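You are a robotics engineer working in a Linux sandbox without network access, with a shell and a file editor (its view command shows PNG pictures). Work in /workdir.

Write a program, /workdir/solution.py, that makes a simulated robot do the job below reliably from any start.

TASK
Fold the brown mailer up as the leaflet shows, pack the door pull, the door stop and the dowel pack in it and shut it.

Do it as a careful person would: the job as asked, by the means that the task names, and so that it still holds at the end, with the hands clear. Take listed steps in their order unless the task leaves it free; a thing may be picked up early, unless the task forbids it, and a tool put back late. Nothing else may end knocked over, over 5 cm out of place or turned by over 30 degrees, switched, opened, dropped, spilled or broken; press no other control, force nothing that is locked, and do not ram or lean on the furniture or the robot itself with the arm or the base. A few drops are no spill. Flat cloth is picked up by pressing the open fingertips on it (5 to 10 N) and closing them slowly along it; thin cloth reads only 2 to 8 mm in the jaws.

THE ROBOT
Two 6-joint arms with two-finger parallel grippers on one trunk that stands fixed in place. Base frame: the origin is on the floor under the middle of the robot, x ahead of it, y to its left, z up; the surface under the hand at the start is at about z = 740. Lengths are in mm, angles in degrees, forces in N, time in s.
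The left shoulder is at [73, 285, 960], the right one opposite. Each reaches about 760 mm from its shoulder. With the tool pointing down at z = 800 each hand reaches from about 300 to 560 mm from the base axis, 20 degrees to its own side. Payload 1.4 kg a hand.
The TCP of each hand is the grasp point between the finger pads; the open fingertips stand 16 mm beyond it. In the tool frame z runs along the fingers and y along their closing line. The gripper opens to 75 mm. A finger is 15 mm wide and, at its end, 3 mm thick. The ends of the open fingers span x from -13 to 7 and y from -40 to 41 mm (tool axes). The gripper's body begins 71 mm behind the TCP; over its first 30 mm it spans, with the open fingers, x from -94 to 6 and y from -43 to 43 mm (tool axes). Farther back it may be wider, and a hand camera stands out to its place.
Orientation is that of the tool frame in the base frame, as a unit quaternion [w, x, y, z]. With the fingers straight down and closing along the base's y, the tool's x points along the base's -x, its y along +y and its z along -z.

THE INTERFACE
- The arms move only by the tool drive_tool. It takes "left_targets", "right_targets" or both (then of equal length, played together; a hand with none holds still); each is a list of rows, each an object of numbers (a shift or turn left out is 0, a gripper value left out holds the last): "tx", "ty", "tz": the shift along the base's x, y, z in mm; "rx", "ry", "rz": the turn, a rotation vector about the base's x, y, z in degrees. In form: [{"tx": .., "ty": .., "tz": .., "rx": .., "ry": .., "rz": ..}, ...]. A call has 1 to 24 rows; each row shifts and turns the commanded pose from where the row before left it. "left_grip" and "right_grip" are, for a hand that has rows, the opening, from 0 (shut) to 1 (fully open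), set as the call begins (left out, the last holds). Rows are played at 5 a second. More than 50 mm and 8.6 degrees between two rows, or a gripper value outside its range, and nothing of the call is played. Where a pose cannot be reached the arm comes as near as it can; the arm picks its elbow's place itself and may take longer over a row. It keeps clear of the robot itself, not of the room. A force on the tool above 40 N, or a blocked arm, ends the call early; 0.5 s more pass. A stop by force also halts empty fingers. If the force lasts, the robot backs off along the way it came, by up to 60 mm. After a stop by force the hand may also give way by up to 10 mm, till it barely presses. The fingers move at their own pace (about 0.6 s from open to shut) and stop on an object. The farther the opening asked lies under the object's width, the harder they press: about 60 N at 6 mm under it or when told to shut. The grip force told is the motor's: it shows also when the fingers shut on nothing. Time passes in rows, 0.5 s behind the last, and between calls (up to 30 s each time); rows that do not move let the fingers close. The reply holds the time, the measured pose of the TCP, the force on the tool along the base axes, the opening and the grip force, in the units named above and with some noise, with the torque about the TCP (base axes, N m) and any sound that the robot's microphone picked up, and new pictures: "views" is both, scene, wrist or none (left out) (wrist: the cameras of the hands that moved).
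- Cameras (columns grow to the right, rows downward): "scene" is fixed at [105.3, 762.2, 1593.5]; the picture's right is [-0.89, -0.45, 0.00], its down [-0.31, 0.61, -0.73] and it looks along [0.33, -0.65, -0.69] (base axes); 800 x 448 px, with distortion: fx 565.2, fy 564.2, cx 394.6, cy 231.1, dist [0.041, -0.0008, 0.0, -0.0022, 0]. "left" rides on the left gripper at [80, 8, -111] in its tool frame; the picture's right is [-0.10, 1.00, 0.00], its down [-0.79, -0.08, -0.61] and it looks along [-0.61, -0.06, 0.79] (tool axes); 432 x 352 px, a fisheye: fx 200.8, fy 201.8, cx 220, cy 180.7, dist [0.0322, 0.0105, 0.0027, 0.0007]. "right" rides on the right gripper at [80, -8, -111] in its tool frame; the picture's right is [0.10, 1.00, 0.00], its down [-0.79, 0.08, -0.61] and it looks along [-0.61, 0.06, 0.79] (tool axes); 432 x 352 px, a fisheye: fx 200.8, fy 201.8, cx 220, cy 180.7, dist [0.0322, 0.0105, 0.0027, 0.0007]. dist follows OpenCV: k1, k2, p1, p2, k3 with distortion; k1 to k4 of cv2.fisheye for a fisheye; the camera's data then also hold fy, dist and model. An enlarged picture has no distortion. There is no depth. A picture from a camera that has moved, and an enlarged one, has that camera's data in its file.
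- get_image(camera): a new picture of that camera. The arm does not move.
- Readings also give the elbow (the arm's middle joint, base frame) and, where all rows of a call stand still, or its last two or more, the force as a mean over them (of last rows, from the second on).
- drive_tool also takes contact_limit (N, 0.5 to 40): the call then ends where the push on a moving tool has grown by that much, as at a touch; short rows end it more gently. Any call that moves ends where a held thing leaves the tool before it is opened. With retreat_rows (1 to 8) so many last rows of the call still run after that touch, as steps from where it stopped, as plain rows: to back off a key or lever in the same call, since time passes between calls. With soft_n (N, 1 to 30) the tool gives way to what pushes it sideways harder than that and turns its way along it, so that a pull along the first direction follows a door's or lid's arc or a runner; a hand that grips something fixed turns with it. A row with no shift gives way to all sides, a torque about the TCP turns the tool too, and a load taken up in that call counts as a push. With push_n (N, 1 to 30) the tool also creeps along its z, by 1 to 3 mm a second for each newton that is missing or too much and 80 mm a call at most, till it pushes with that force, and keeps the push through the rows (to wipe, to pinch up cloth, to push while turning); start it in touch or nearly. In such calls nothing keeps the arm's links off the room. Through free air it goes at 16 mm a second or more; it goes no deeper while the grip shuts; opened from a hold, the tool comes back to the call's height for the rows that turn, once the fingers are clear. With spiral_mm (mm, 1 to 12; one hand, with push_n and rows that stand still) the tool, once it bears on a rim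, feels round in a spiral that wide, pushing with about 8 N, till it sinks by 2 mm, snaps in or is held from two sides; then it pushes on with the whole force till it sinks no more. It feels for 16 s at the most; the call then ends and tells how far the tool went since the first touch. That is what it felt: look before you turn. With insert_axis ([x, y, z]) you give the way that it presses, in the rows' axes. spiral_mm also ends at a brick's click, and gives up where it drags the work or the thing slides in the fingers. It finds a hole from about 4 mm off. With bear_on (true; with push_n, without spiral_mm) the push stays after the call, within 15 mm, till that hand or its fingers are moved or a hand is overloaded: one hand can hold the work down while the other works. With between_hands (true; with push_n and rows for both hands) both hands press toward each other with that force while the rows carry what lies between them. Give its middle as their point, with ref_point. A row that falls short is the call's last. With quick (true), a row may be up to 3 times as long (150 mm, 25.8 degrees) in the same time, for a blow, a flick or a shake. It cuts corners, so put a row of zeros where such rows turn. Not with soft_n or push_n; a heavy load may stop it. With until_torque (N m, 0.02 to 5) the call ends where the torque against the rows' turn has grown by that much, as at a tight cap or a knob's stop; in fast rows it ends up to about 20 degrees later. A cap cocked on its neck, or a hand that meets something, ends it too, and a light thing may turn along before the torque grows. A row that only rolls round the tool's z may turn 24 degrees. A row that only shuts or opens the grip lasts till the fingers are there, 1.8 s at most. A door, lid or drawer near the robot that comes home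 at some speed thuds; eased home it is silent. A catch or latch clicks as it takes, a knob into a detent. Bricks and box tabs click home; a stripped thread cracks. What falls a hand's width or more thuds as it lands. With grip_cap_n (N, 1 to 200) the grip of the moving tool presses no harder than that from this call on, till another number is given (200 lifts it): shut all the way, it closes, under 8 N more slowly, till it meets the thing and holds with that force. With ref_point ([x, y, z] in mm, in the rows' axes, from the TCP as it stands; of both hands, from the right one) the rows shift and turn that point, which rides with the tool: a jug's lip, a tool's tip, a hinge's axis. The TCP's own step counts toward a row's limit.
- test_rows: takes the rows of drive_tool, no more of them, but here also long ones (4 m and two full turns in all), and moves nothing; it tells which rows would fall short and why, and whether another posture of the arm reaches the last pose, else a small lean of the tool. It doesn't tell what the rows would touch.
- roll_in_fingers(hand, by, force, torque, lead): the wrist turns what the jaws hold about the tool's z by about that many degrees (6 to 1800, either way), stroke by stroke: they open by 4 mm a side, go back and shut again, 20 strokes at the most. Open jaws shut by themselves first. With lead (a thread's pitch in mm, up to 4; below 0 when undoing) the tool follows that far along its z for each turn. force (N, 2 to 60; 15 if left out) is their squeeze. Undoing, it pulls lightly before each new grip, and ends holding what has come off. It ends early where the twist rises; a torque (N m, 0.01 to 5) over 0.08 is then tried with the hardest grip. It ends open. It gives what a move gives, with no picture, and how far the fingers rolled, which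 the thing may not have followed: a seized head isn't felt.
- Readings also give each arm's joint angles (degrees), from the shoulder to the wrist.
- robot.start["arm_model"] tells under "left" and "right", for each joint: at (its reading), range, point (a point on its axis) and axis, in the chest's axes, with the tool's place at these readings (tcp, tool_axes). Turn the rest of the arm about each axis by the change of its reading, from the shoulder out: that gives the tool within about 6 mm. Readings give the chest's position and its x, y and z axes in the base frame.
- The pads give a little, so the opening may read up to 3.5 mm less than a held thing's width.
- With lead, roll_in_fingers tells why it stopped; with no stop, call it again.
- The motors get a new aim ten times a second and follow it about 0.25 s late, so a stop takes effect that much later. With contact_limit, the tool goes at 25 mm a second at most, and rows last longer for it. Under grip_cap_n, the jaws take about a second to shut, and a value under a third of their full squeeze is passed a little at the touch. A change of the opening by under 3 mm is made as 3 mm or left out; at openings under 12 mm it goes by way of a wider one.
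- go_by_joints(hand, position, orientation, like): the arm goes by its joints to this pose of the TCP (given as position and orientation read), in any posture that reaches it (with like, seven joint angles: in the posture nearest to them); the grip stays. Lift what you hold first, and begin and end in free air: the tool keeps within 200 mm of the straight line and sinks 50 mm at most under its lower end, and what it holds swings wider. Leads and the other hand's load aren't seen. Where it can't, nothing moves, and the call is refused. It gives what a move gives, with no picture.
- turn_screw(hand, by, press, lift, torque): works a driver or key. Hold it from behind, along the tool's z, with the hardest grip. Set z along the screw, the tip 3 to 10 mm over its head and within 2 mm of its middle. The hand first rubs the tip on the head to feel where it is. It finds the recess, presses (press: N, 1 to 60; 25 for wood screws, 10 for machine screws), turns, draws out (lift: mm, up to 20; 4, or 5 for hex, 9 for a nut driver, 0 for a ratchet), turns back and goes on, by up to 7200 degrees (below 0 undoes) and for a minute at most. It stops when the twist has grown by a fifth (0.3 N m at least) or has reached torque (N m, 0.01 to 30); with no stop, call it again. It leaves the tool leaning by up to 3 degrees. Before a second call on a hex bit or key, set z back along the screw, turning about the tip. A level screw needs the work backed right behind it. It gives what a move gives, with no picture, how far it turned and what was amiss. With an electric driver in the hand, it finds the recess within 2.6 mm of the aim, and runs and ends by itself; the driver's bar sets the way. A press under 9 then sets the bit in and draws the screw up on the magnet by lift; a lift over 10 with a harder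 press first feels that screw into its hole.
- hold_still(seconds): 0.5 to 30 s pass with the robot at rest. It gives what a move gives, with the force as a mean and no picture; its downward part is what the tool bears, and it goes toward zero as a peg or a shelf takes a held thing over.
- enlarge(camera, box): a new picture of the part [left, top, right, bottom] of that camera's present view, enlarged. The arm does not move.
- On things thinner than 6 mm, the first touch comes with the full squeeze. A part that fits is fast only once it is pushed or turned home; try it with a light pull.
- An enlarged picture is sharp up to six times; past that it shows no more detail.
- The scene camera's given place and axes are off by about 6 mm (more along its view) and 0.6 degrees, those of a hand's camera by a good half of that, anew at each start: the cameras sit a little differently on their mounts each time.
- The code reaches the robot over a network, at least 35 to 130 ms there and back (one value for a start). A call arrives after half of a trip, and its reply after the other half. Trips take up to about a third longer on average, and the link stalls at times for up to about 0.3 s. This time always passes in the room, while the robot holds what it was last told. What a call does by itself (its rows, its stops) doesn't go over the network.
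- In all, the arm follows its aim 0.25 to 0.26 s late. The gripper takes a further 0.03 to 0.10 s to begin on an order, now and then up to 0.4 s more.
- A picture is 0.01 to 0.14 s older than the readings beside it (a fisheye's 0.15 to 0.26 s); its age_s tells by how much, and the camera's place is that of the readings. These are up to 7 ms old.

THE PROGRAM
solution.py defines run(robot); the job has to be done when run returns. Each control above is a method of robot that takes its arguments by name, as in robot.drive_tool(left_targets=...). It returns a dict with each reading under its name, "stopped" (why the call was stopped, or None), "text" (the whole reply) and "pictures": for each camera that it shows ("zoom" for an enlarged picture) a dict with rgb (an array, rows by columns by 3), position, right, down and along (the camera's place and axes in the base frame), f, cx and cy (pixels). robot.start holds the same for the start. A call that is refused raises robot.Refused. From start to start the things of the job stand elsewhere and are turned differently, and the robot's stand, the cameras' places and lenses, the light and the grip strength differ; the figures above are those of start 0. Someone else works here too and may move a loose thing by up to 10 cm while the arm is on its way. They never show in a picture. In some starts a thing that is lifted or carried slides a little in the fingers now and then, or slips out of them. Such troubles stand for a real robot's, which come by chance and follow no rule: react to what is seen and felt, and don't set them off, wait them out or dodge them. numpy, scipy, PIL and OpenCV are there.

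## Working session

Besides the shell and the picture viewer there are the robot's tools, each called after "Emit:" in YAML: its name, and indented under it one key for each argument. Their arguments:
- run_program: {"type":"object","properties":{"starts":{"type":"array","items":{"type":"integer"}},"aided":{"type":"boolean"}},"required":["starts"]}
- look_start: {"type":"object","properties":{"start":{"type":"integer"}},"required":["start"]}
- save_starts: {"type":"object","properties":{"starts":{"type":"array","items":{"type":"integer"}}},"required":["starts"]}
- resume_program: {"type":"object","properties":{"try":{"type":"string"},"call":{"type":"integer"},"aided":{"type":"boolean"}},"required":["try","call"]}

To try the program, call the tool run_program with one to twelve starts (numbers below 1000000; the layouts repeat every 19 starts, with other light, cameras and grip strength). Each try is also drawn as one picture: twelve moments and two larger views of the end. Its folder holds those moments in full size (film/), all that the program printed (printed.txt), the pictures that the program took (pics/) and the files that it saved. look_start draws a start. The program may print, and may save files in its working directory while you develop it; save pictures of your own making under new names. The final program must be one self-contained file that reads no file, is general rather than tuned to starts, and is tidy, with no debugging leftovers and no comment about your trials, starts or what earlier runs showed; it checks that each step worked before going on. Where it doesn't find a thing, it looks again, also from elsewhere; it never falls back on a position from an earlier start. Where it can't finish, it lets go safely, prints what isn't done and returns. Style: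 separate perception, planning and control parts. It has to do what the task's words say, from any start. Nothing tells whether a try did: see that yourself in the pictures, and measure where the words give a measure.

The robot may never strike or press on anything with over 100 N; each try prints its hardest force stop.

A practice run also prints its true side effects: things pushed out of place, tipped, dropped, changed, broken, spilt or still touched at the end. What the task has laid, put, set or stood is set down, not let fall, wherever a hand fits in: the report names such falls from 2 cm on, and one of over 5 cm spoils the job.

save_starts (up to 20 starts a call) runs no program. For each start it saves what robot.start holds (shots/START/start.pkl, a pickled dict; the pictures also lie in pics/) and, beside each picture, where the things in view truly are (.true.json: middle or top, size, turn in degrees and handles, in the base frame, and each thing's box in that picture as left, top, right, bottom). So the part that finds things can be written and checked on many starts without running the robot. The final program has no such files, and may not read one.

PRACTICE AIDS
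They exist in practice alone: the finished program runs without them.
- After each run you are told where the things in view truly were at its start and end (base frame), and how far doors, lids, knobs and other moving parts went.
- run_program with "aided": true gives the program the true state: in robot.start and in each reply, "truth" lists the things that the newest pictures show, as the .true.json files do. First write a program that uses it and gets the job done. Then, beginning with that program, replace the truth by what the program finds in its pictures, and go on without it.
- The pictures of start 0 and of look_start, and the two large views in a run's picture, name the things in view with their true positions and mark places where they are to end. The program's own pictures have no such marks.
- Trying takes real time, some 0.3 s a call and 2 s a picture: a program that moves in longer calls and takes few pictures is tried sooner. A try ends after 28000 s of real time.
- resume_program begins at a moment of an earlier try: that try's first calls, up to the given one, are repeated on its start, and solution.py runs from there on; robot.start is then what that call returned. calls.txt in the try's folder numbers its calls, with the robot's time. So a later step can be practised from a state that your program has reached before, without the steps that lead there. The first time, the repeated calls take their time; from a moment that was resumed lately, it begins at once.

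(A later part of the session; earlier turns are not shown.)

```bash
cd /workdir && ls
```

```text
a1.py
a2.py
a3.py
a4.py
a5.py
a6.py
b.sh
base.py
build.py
check.py
core.py
ctl.py
d.sh
d2.sh
dev.py
devx.py
dry.py
e1.py
e10.py
e11.py
e2.py
e3.py
e4.py
e5.py
e6.py
e7.py
e8.py
e9.py
g1.py
g10.py
g11.py
g12.py
g13.py
g14.py
g15.py
g16.py
g17.py
g18.py
g19.py
g2.py
g20.py
g21.py
g22.py
g23.py
g24.py
g25.py
g26.py
g27.py
g28.py
g29.py
g3.py
g30.py
g31.py
g32.py
g33.py
g34.py
g4.py
g5.py
g6.py
g7.py
g8.py
g9.py
geo.py
kin.py
model.py
mont.py
motion.py
motion_new.py
opt.py
opt2.py
pics
pv.py
runs
s17.py
shots
sight.py
solution.py
start0
steps.py
t1.py
t2.py
tape.py
tmp
tp.py
tv.py
tv2.py
v.sh
v1.py
vis.py
x1.py
x10.py
x11.py
x12.py
x2.py
x3.py
x4.py
x5.py
x6.py
x7.py
x8.py
x9.py
y1.py
y2.py
y3.py
y4.py
y5.py
y6.py
y7.py
y8.py
```

```bash
cd /workdir && cat core.py motion.py
```

```text
import copy

import cv2
import numpy as np
from scipy.ndimage import gaussian_filter, map_coordinates
from scipy.optimize import least_squares
from scipy.spatial import cKDTree
from scipy.spatial.transform import Rotation, Slerp

TABLE = 740.0
UP = np.array([0.0, 0.0, 1.0])


def unit(v):
    v = np.asarray(v, float)
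    return v / np.linalg.norm(v)


def cos(a):
    return np.cos(np.radians(a))


def sin(a):
    return np.sin(np.radians(a))


def heading(v):
    return np.degrees(np.arctan2(v[1], v[0]))


def wrap(a, period=360):
    return (a + period / 2) % period - period / 2


def turn(axis, angle):
    """Rotation matrix for an angle about a unit axis."""
    x, y, z = axis
    c, s = cos(angle), sin(angle)
    k = 1 - c
    return np.array([[c + x * x * k, x * y * k - z * s, x * z * k + y * s],
                     [y * x * k + z * s, c + y * y * k, y * z * k - x * s],
                     [z * x * k - y * s, z * y * k + x * s, c + z * z * k]])


def from_rotvec(v):
    return Rotation.from_rotvec(np.radians(v)).as_matrix()


def to_rotvec(rot):
    return np.degrees(Rotation.from_matrix(rot).as_rotvec())


def from_quat(q):
    return Rotation.from_quat([q[1], q[2], q[3], q[0]]).as_matrix()


def axes(fingers, camera):
    """Tool orientation from the way the fingers point and the side on which the camera sits."""
    z = unit(fingers)
    x = unit(np.asarray(camera, float) - z * (np.asarray(camera, float) @ z))
    return np.column_stack([x, np.cross(z, x), z])


def slope(azimuth, dip):
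    """Direction toward an azimuth and down by an angle."""
    return np.array([cos(azimuth) * cos(dip), sin(azimuth) * cos(dip), -sin(dip)])


def leaning(azimuth, tilt=0, roll=0):
    """Tool orientation with the fingers tilted from straight down toward an azimuth."""
    return turn(UP, azimuth) @ turn((0, 1, 0), -tilt) @ np.diag([-1.0, 1, -1]) @ turn(UP, roll)


class Chain:
    """Kinematics of one arm."""
    JOINTS = [0, 1, 3, 4, 5, 6]
    STRETCHED = np.array([[180], [180], [158], [180], [180], [180]])

    def __init__(self, model, chest=(0, 0, 960.0)):
        self.at = np.array(model['at'])[self.JOINTS]
        self.range = np.minimum(np.array(model['range'])[self.JOINTS], self.STRETCHED)
        self.points = np.array(model['point'])[self.JOINTS] + chest
        self.axes = np.array([unit(model['axis'][j]) for j in self.JOINTS])
        self.tcp = np.array(model['tcp']) + chest
        self.rot = Rotation.from_matrix(np.array(model['tool_axes']).T).as_matrix()

    def corrected(self, errors):
        """This chain with offsets in its six joints and a tilt of its mount."""
        chain, tilt, foot = copy.copy(self), from_rotvec(errors[6:9]), self.points[0]
        chain.at = self.at - errors[:6]
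        chain.points, chain.tcp = foot + (self.points - foot) @ tilt.T, foot + tilt @ (self.tcp - foot)
        chain.axes, chain.rot = self.axes @ tilt.T, tilt @ self.rot
        return chain

    def links(self, q):
        """TCP, tool axes, and a point and the direction of each joint axis."""
        rot, shift, points, directions = np.eye(3), np.zeros(3), [], []
        for point, axis, angle in zip(self.points, self.axes, q - self.at):
            points.append(rot @ point + shift)
            directions.append(rot @ axis)
            step = turn(axis, angle)
            shift = shift + rot @ (point - step @ point)
            rot = rot @ step
        return rot @ self.tcp + shift, rot @ self.rot, np.array(points), np.array(directions)

    def pose(self, q):
        return self.links(q)[:2]

    def solve(self, tcp, rot, q, steps=60):
        """Joint angles for a pose, sought from q, and by how much they miss it."""
        low, high = self.range.T
        best, damping = None, 100.0
        for _ in range(steps):
            p, r, points, directions = self.links(q)
            error = np.r_[tcp - p, 200 * np.radians(to_rotvec(rot @ r.T))]
            miss = np.linalg.norm(error)
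            if best is None or miss < best[1]:
                best = q, miss, error, np.c_[np.cross(directions, p - points), 200 * directions].T
                damping = max(100.0, damping / 3)
            else:
                damping *= 6
            q, miss, error, jac = best
            if miss < 0.05 or damping > 1e7:
                break
            push = jac.T @ error
            jac = jac * ~(((q <= low) & (push < 0)) | ((q >= high) & (push > 0)))
            step = np.degrees(jac.T @ np.linalg.solve(jac @ jac.T + damping * np.eye(6), error))
            q = np.clip(q + step * 25 / max(25, np.abs(step).max()), low, high)
        return best[:2]


def mailer_panels():
    """Outline, hinge and parent of each panel, in the plane of the flat blank: u across, v toward the lid."""
    panels = {}

    def add(name, parent, pivot, axis, outline):
        panels[name] = dict(parent=parent, pivot=np.array([*pivot, 0.0]), axis=np.array([*axis, 0.0]),
                            outline=np.array(outline, float))

    def both(half):
        return half + [(-u, v) for u, v in half[::-1]]

    add('base', None, (0, 0), (1, 0), both([(108.3, -64), (108.3, 64)]))
    add('front', 'base', (0, -64), (-1, 0),
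        both([(0.1, -126), (6, -127.5), (10, -132), (11, -136.5), (105.3, -136.5), (105.3, -64)]))
    add('back', 'base', (0, 64), (1, 0), both([(105.3, 64), (105.3, 137)]))
    add('lid', 'back', (0, 137), (1, 0), both([(97.3, 137), (97.3, 261.4)]))
    add('tuck', 'lid', (0, 261.4), (1, 0),
        both([(93, 261.4), (93, 306), (91.3, 314.4), (86.6, 321.6), (79.4, 326.3), (71, 328)]))
    flaps = [
        ('front ear', 'front', 105, [(105, -135), (140, -132.5), (165, -119.3), (165, -71), (161, -67.3), (105, -67.3)]),
        ('back ear', 'back', 105, [(105, 67.3), (161, 67.3), (165, 71), (165, 119.3), (140, 132.5), (105, 135)]),
        ('outer', 'base', 108.3, [(108.3, -65.2), (181.3, -65.2), (181.3, 65.2), (108.3, 65.2)]),
        ('top', 'outer', 181.3, [(181.3, -61.3), (188.1, -61.2), (188.1, 61.2), (181.3, 61.3)]),
        ('inner', 'top', 188.1, [(188.1, -61.2), (259.7, -58.2), (259.7, 58.2), (188.1, 61.2)]),
        ('wing', 'lid', 97.1, [(97.1, 139), (107, 140), (118, 144), (129, 151), (141, 162), (152, 175.5),
                               (162, 191), (162, 231), (97.1, 254)])]
    for side, s in (('right', 1), ('left', -1)):
        for name, parent, u, outline in flaps:
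            parent = parent if parent in panels else f'{side} {parent}'
            add(f'{side} {name}', parent, (s * u, 0), (0, -s), [(s * a, b) for a, b in outline][::s])
    return panels


PANELS = mailer_panels()
CARD = 3.0


def inside(outline, points):
    """Which points lie in a polygon."""
    x, y = points[..., 0, None], points[..., 1, None]
    a, b = outline, np.roll(outline, -1, 0)
    slope = (b[:, 0] - a[:, 0]) / (b[:, 1] - a[:, 1] + 1e-12)
    return (((a[:, 1] > y) != (b[:, 1] > y)) & (x < a[:, 0] + slope * (y - a[:, 1]))).sum(-1) % 2 == 1


def fill(outline, step):
    """Points that cover a polygon and its rim."""
    low, high = outline.min(0), outline.max(0)
    grid = np.stack(np.meshgrid(*[np.arange(a + step / 2, b, step) for a, b in zip(low, high)]), -1).reshape(-1, 2)
    rim = [np.linspace(a, b, 1 + int(np.linalg.norm(b - a) / step), endpoint=False)
           for a, b in zip(outline, np.roll(outline, -1, 0))]
    points = np.vstack([grid[inside(outline, grid)], *rim])
    return np.c_[points, np.zeros(len(points))]


SURFACES = {name: fill(panel['outline'], 9) for name, panel in PANELS.items()}


class Mailer:
    """Where the mailer lies and how far each crease is folded."""

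    def __init__(self, x, y, yaw, folds=None):
        self.x, self.y, self.yaw = x, y, yaw
        self.folds = dict(folds or {})
        self.rot = turn(UP, yaw)
        self.origin = np.array([x, y, TABLE])

    def point(self, local):
        return self.origin + np.asarray(local, float) @ self.rot.T

    def local(self, point):
        return (np.asarray(point, float) - self.origin) @ self.rot

    def folded(self, folds):
        return Mailer(self.x, self.y, self.yaw, {**self.folds, **folds})

    def frames(self):
        """Rotation and shift that take each panel's mid-plane from the flat blank into the room."""
        frames = {'base': (self.rot, self.origin + UP * CARD / 2)}
        for name, panel in PANELS.items():
            if panel['parent']:
                rot, shift = frames[panel['parent']]
                fold = turn(panel['axis'], self.folds.get(name, 0))
                frames[name] = rot @ fold, shift + rot @ (panel['pivot'] - fold @ panel['pivot'])
        return frames

    def on(self, name, u, v, off=0.0):
        """Place of a point of the flat blank that rides with a panel, off its outer face, and the panel's axes."""
        rot, shift = self.frames()[name]
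        return rot @ [u, v, -off] + shift, rot

    def cloud(self):
        return np.vstack([SURFACES[name] @ rot.T + shift for name, (rot, shift) in self.frames().items()])
from core import *

FINGERTIP = 16.0
JAW = 75.0
NO_FORCE = np.zeros(3)
SHELF = 162, 852
ESCAPES = (0, 0), (60, 0), (130, 0), (210, 0), (290, 0), (20, 70), (90, 90)


class Setback(Exception):
    """A step did not go as planned."""


def hand_spheres(gap):
    """Centres, in the tool frame, and radii of spheres that cover the gripper and its camera."""
    spheres = [(x, s * (gap / 2 + r / 2), FINGERTIP - h, r) for s in (1, -1)
               for h, back, r in ((4, -4, 4), (12, -10, 4), (22, -17, 5), (36, -30, 8), (52, -48, 11), (64, -70, 12))
               for x in np.linspace(back, 6.5 - r, 1 + int((6.5 - back) / (1.6 * r)))]
    wide = max(41, gap / 2 + 22) - 12
    spheres += [(x, y, -70, 14) for x in np.linspace(-82, -6, 5) for y in np.linspace(-wide, wide, 5)]
    spheres += [(-44, 0, z, 38) for z in (-100, -130, -160)] + [(x, 0, -128, 12) for x in (10, 30, 50)]
    return np.array(spheres + [(88, 0, -120, 26)])


class Arm:
    """Turns wanted fingertip poses and forces into joint aims that allow for soft joints, friction and play."""
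    STIFFNESS = np.array([80, 80, 80, 10, 10, 10.0])
    FRICTION = np.array([0.35, 1.25, 0.88, 0.7, 0.82, 0.52])
    PLAY = np.array([0.19, 0.06, 0.05, 0.08, 0.1, 0.0])

    def __init__(self, name, start):
        self.name = name
        self.side = 1 if name == 'left' else -1
        self.stated = self.chain = Chain(start['arm_model'][name])
        self.bias = np.array([0, 0, -0.25, 0, 0, 0])
        self.point = np.array([0, 0, FINGERTIP])
        self.grip = None
        self.adrift = False
        self.read(start)
        self.restart()

    def read(self, reply):
        rough = np.array(reply[self.name + '_joint angles'])[Chain.JOINTS]
        self.reading = self.stated.solve(np.array(reply[self.name + '_position']),
                                         from_quat(reply[self.name + '_orientation']), rough, steps=4)[0]
        self.gap = reply[self.name + '_finger_gap']
        self.load = np.array(reply[self.name + '_wrist_force'])

    def restart(self):
        """Plan on from where the arm stands."""
        self.aim = self.wanted = self.farthest = self.reading
        self.sense = np.zeros(6)
        self.force = NO_FORCE
        self.queue = []

    @property
    def q(self):
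        """The joint angles, which trail their motors by the play."""
        return self.reading - self.PLAY * self.sense

    def pose(self, q=None):
        """Place of the working point, and the tool axes."""
        tcp, rot = self.chain.pose(self.q if q is None else q)
        return tcp + rot @ self.point, rot

    def planned(self):
        return self.pose(self.wanted)

    def solve(self, place, rot, q):
        return self.chain.solve(place - rot @ self.point, rot, q)

    def posture(self, place, rot):
        """Joint readings for a pose, wherever the arm stands now, and by how much they miss it."""
        azimuth = heading(place - self.chain.points[0])
        best = None
        for roll in (0, -80, 80):
            found = self.solve(place, rot, np.array([azimuth, 50, 60, 40, 90, roll]))
            best = found if best is None or found[1] < best[1] else best
            if best[1] < 0.1:
                break
        return best

    def step(self, q, force):
        moved = q - self.farthest
        self.sense = np.where((moved * self.sense <= 0) & (np.abs(moved) > 0.15), np.sign(moved), self.sense)
        self.farthest = np.where(moved * self.sense > 0, q, self.farthest)
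        self.wanted, self.force = q, force
        self.send(self.FRICTION * self.sense)

    def send(self, lead, counter=NO_FORCE, at=NO_FORCE):
        tcp, rot, points, directions = self.chain.links(self.wanted)
        torque = (np.cross(directions, tcp + rot @ self.point - points) @ self.force
                  + np.cross(directions, at - points) @ counter) / 1000
        aim = self.wanted + self.bias + lead + self.PLAY * self.sense + np.degrees(torque / self.STIFFNESS)
        self.queue.append(np.clip(aim, self.chain.range[:, 0] + 0.3, self.chain.range[:, 1] - 0.3))

    def brace(self, counter=NO_FORCE, at=NO_FORCE):
        """Queue a row in which the arm stands firm in its friction and answers a force at some point."""
        self.send(0, counter, at)

    def line(self, place=None, rot=None, force=None, speed=120, spin=35, rows=1):
        """Queue a straight move of the working point, ending with this force on what it touches."""
        p0, r0 = self.planned()
        f0 = self.force
        shift = np.zeros(3) if place is None else place - p0
        swing = np.zeros(3) if rot is None else to_rotvec(rot @ r0.T)
        force = f0 if force is None else np.asarray(force, float)
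        rows = int(max(rows, np.ceil(5 * max(np.linalg.norm(shift) / speed, np.linalg.norm(swing) / spin) - 0.02)))
        for f in np.arange(1, rows + 1) / rows:
            q, miss = self.solve(p0 + f * shift, from_rotvec(f * swing) @ r0, self.wanted)
            if miss > 2: say('   IK miss', self.name, round(miss, 1), p0 + f * shift, q)
            if miss > 15:
                raise Setback(f'the {self.name} arm cannot reach there')
            self.step(q, f0 + f * (force - f0))

    def spheres(self, q):
        """Centres and radii of spheres that cover the arm from the elbow on."""
        tcp, rot, points, directions = self.chain.links(q)
        hand = hand_spheres(self.gap if self.grip is None else max(self.gap, self.grip * JAW))
        links = np.r_[np.linspace(points[2], points[3], 9), [points[4], points[4] - 42 * directions[4]]]
        return np.r_[tcp + hand[:, :3] @ rot.T, links], np.r_[hand[:, 3], np.full(len(links), 38)]

    def room(self, q, things, beside=None, beyond=0):
        """Least distance of the arm, from so far behind the fingertips on, to things, table, shelf and the other arm."""
        points, sizes = self.spheres(q)
        counted = np.linalg.norm(points - self.pose(q)[0], axis=1) >= beyond
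        points, sizes = points[counted], sizes[counted]
        gaps = [things.query(points)[0], points[:, 2] - TABLE,
                np.hypot(np.maximum(points[:, 0] - SHELF[0], 0), np.maximum(points[:, 2] - SHELF[1], 0))]
        if beside is not None:
            gaps.append((np.linalg.norm(points[:, None] - beside[0], axis=-1) - beside[1]).min(1) - 20)
        return (np.min(gaps, 0) - sizes).min()

    def margin(self, q):
        """Degrees left to the nearest joint limit."""
        return np.abs(q[:, None] - self.chain.range).min()

    def route(self, stations):
        """Postures, a row apart, of an eased move by the joints through some postures."""
        stations = np.array([self.wanted, *stations])
        poses = [self.pose(q) for q in stations]
        rows = [0.01 + max(np.abs(qb - qa).max() / 6, np.linalg.norm(b[0] - a[0]) / 32,
                           np.linalg.norm(to_rotvec(b[1] @ a[1].T)) / 6)
                for qa, qb, a, b in zip(stations, stations[1:], poses, poses[1:])]
        marks, count = np.r_[0, np.cumsum(rows)], 3 + int(sum(rows))
        at = marks[-1] * (1 - cos(180 * np.arange(1, count + 1) / count)) / 2
        return np.stack([np.interp(at, marks, joint) for joint in stations.T], 1)

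    def correct(self):
        """Queue a nudge that takes out what is left of the error at the end of a free move."""
        error = self.wanted - self.q
        sense = np.where(np.abs(error) > 0.1, np.sign(error), self.sense)
        nudge = np.where(np.abs(error) > 0.1, error + 0.8 * (self.FRICTION + self.PLAY) * (sense - self.sense), 0)
        self.queue.append(self.aim + nudge)
        self.sense, self.farthest = sense, self.wanted

    def use(self, finger=None, gap=None):
        """Work with the middle of the fingertips, or with the one fingertip that lies toward a direction."""
        across = 0 if finger is None else np.sign(self.planned()[1][:, 1] @ finger) * (self.gap if gap is None else gap) / 2
        self.point = np.array([0, across, FINGERTIP])

    def open(self, gap):
        self.grip = float(np.clip(gap / JAW, 0, 1))


def rest_pose(arm):
    """Where an arm waits: high, on its own side and out of the other's way."""
    return np.array([250, 470 * arm.side, 960.0]), leaning(35 * arm.side)


class Rig:
    """Plays the queued moves of both arms."""

    def __init__(self, robot):
        self.robot = robot
        self.left, self.right = Arm('left', robot.start), Arm('right', robot.start)
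        self.arms = self.left, self.right

    def other(self, arm):
        return self.left if arm is self.right else self.right

    def note(self, reply):
        for arm in self.arms:
            arm.read(reply)
        return reply

    def go(self, still=0, **options):
        arms = [arm for arm in self.arms if arm.queue or arm.grip is not None]
        if not arms:
            return None
        count = max(1, max(len(arm.queue) for arm in arms)) + still
        rows = {arm: [] for arm in arms}
        for i in range(count):
            steps = {}
            for arm in arms:
                p0, r0 = arm.stated.pose(arm.aim)
                arm.aim = arm.queue[i] if i < len(arm.queue) else arm.aim
                p1, r1 = arm.stated.pose(arm.aim)
                steps[arm] = np.r_[p1 - p0, to_rotvec(r1 @ r0.T)]
            parts = 1 + int(max(max(np.linalg.norm(s[:3]) / 49, np.linalg.norm(s[3:]) / 8.5) for s in steps.values()))
            for arm in arms:
                rows[arm] += [dict(zip(('tx', 'ty', 'tz', 'rx', 'ry', 'rz'), (steps[arm] / parts).tolist()))] * parts
        options.update({arm.name + '_grip': arm.grip for arm in arms if arm.grip is not None})
        for arm in arms:
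            arm.queue, arm.grip = [], None
        for i in range(0, len(rows[arms[0]]), 24):
            reply = self.note(self.robot.drive_tool(**{a.name + '_targets': rows[a][i:i + 24] for a in arms}, **options))
            if reply['stopped'] or 'short' in reply['text']:
                say('   STOP', reply['stopped'], [l for l in reply['text'].split(chr(10)) if 'short' in l or 'stop' in l])
                for arm in arms:
                    arm.restart()
                    arm.adrift = True
                raise Setback('a move was cut short')
        return reply

    def anchor(self, arm):
        """In free air, tell the robot anew where the arm is to be, since a stop leaves that uncertain."""
        tcp, rot = arm.stated.pose(arm.aim)
        x, y, z, w = Rotation.from_matrix(rot).as_quat()
        self.note(self.robot.go_by_joints(hand=arm.name, position=tcp.tolist(), orientation=[w, x, y, z],
                                          like=np.insert(arm.aim, 2, 0).tolist()))
        arm.adrift = False

    def obstacles(self):
        return np.zeros((1, 3))

    def travel(self, arm, place, rot):
        """Queue a move through free air, by the first of some ways that keeps clear of everything."""
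        goal, miss = arm.posture(place, rot)
        if miss > 15:
            say('   IK miss travel', arm.name, round(miss, 1), place, goal)
            raise Setback(f'the {arm.name} arm cannot reach there')
        things, other = cKDTree(self.obstacles()), self.other(arm)
        beside, start = other.spheres(other.wanted), arm.planned()[0]

        def room(q):
            return arm.room(q, things, beside)

        def raised(q, height, back):
            p, r = arm.pose(q)
            return arm.solve(p + height * UP - back * r[:, 2], r, q)[0]

        ends = room(arm.wanted), room(goal)
        home = arm.posture(*rest_pose(arm))[0]
        outs, ins = ([raised(q, *escape) for escape in ESCAPES] for q in (arm.wanted, goal))
        ways = [[]] + [[a, *via, b] for via in ([], [home], [raised(home, 130, 0)]) for a in outs for b in ins]
        least, best = 14, None
        for way in sorted(ways, key=lambda way: np.abs(np.diff([arm.wanted, *way, goal], axis=0)).max(1).sum()):
            route, lack = arm.route([*way, goal]), 0
            for q in route[np.argsort(np.arange(len(route)) % 4, kind='stable')]:
                here = arm.pose(q)[0]
                need = min(30, ends[0] + 0.2 * np.linalg.norm(here - start), ends[1] + 0.2 * np.linalg.norm(here - place))
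                lack = max(lack, (need - room(q)) * 20 / max(need, 12))
                if lack >= least:
                    break
            else:
                least, best = lack, route
            if least < 3:
                break
        if least >= 3 or min(ends) < 3: say('   TRAVEL', arm.name, 'lack', float(least), 'ends', *ends)
        if best is None:
            raise Setback(f'the {arm.name} arm finds no free way')
        for q in best:
            arm.step(q, NO_FORCE)

    def settle(self, arm, tolerance=1.5):
        """Play what is queued and bring the arm onto its planned place."""
        self.go(still=2)
        for _ in range(3):
            if np.linalg.norm(arm.pose()[0] - arm.planned()[0]) > tolerance:
                arm.correct()
                self.go(still=2)
```

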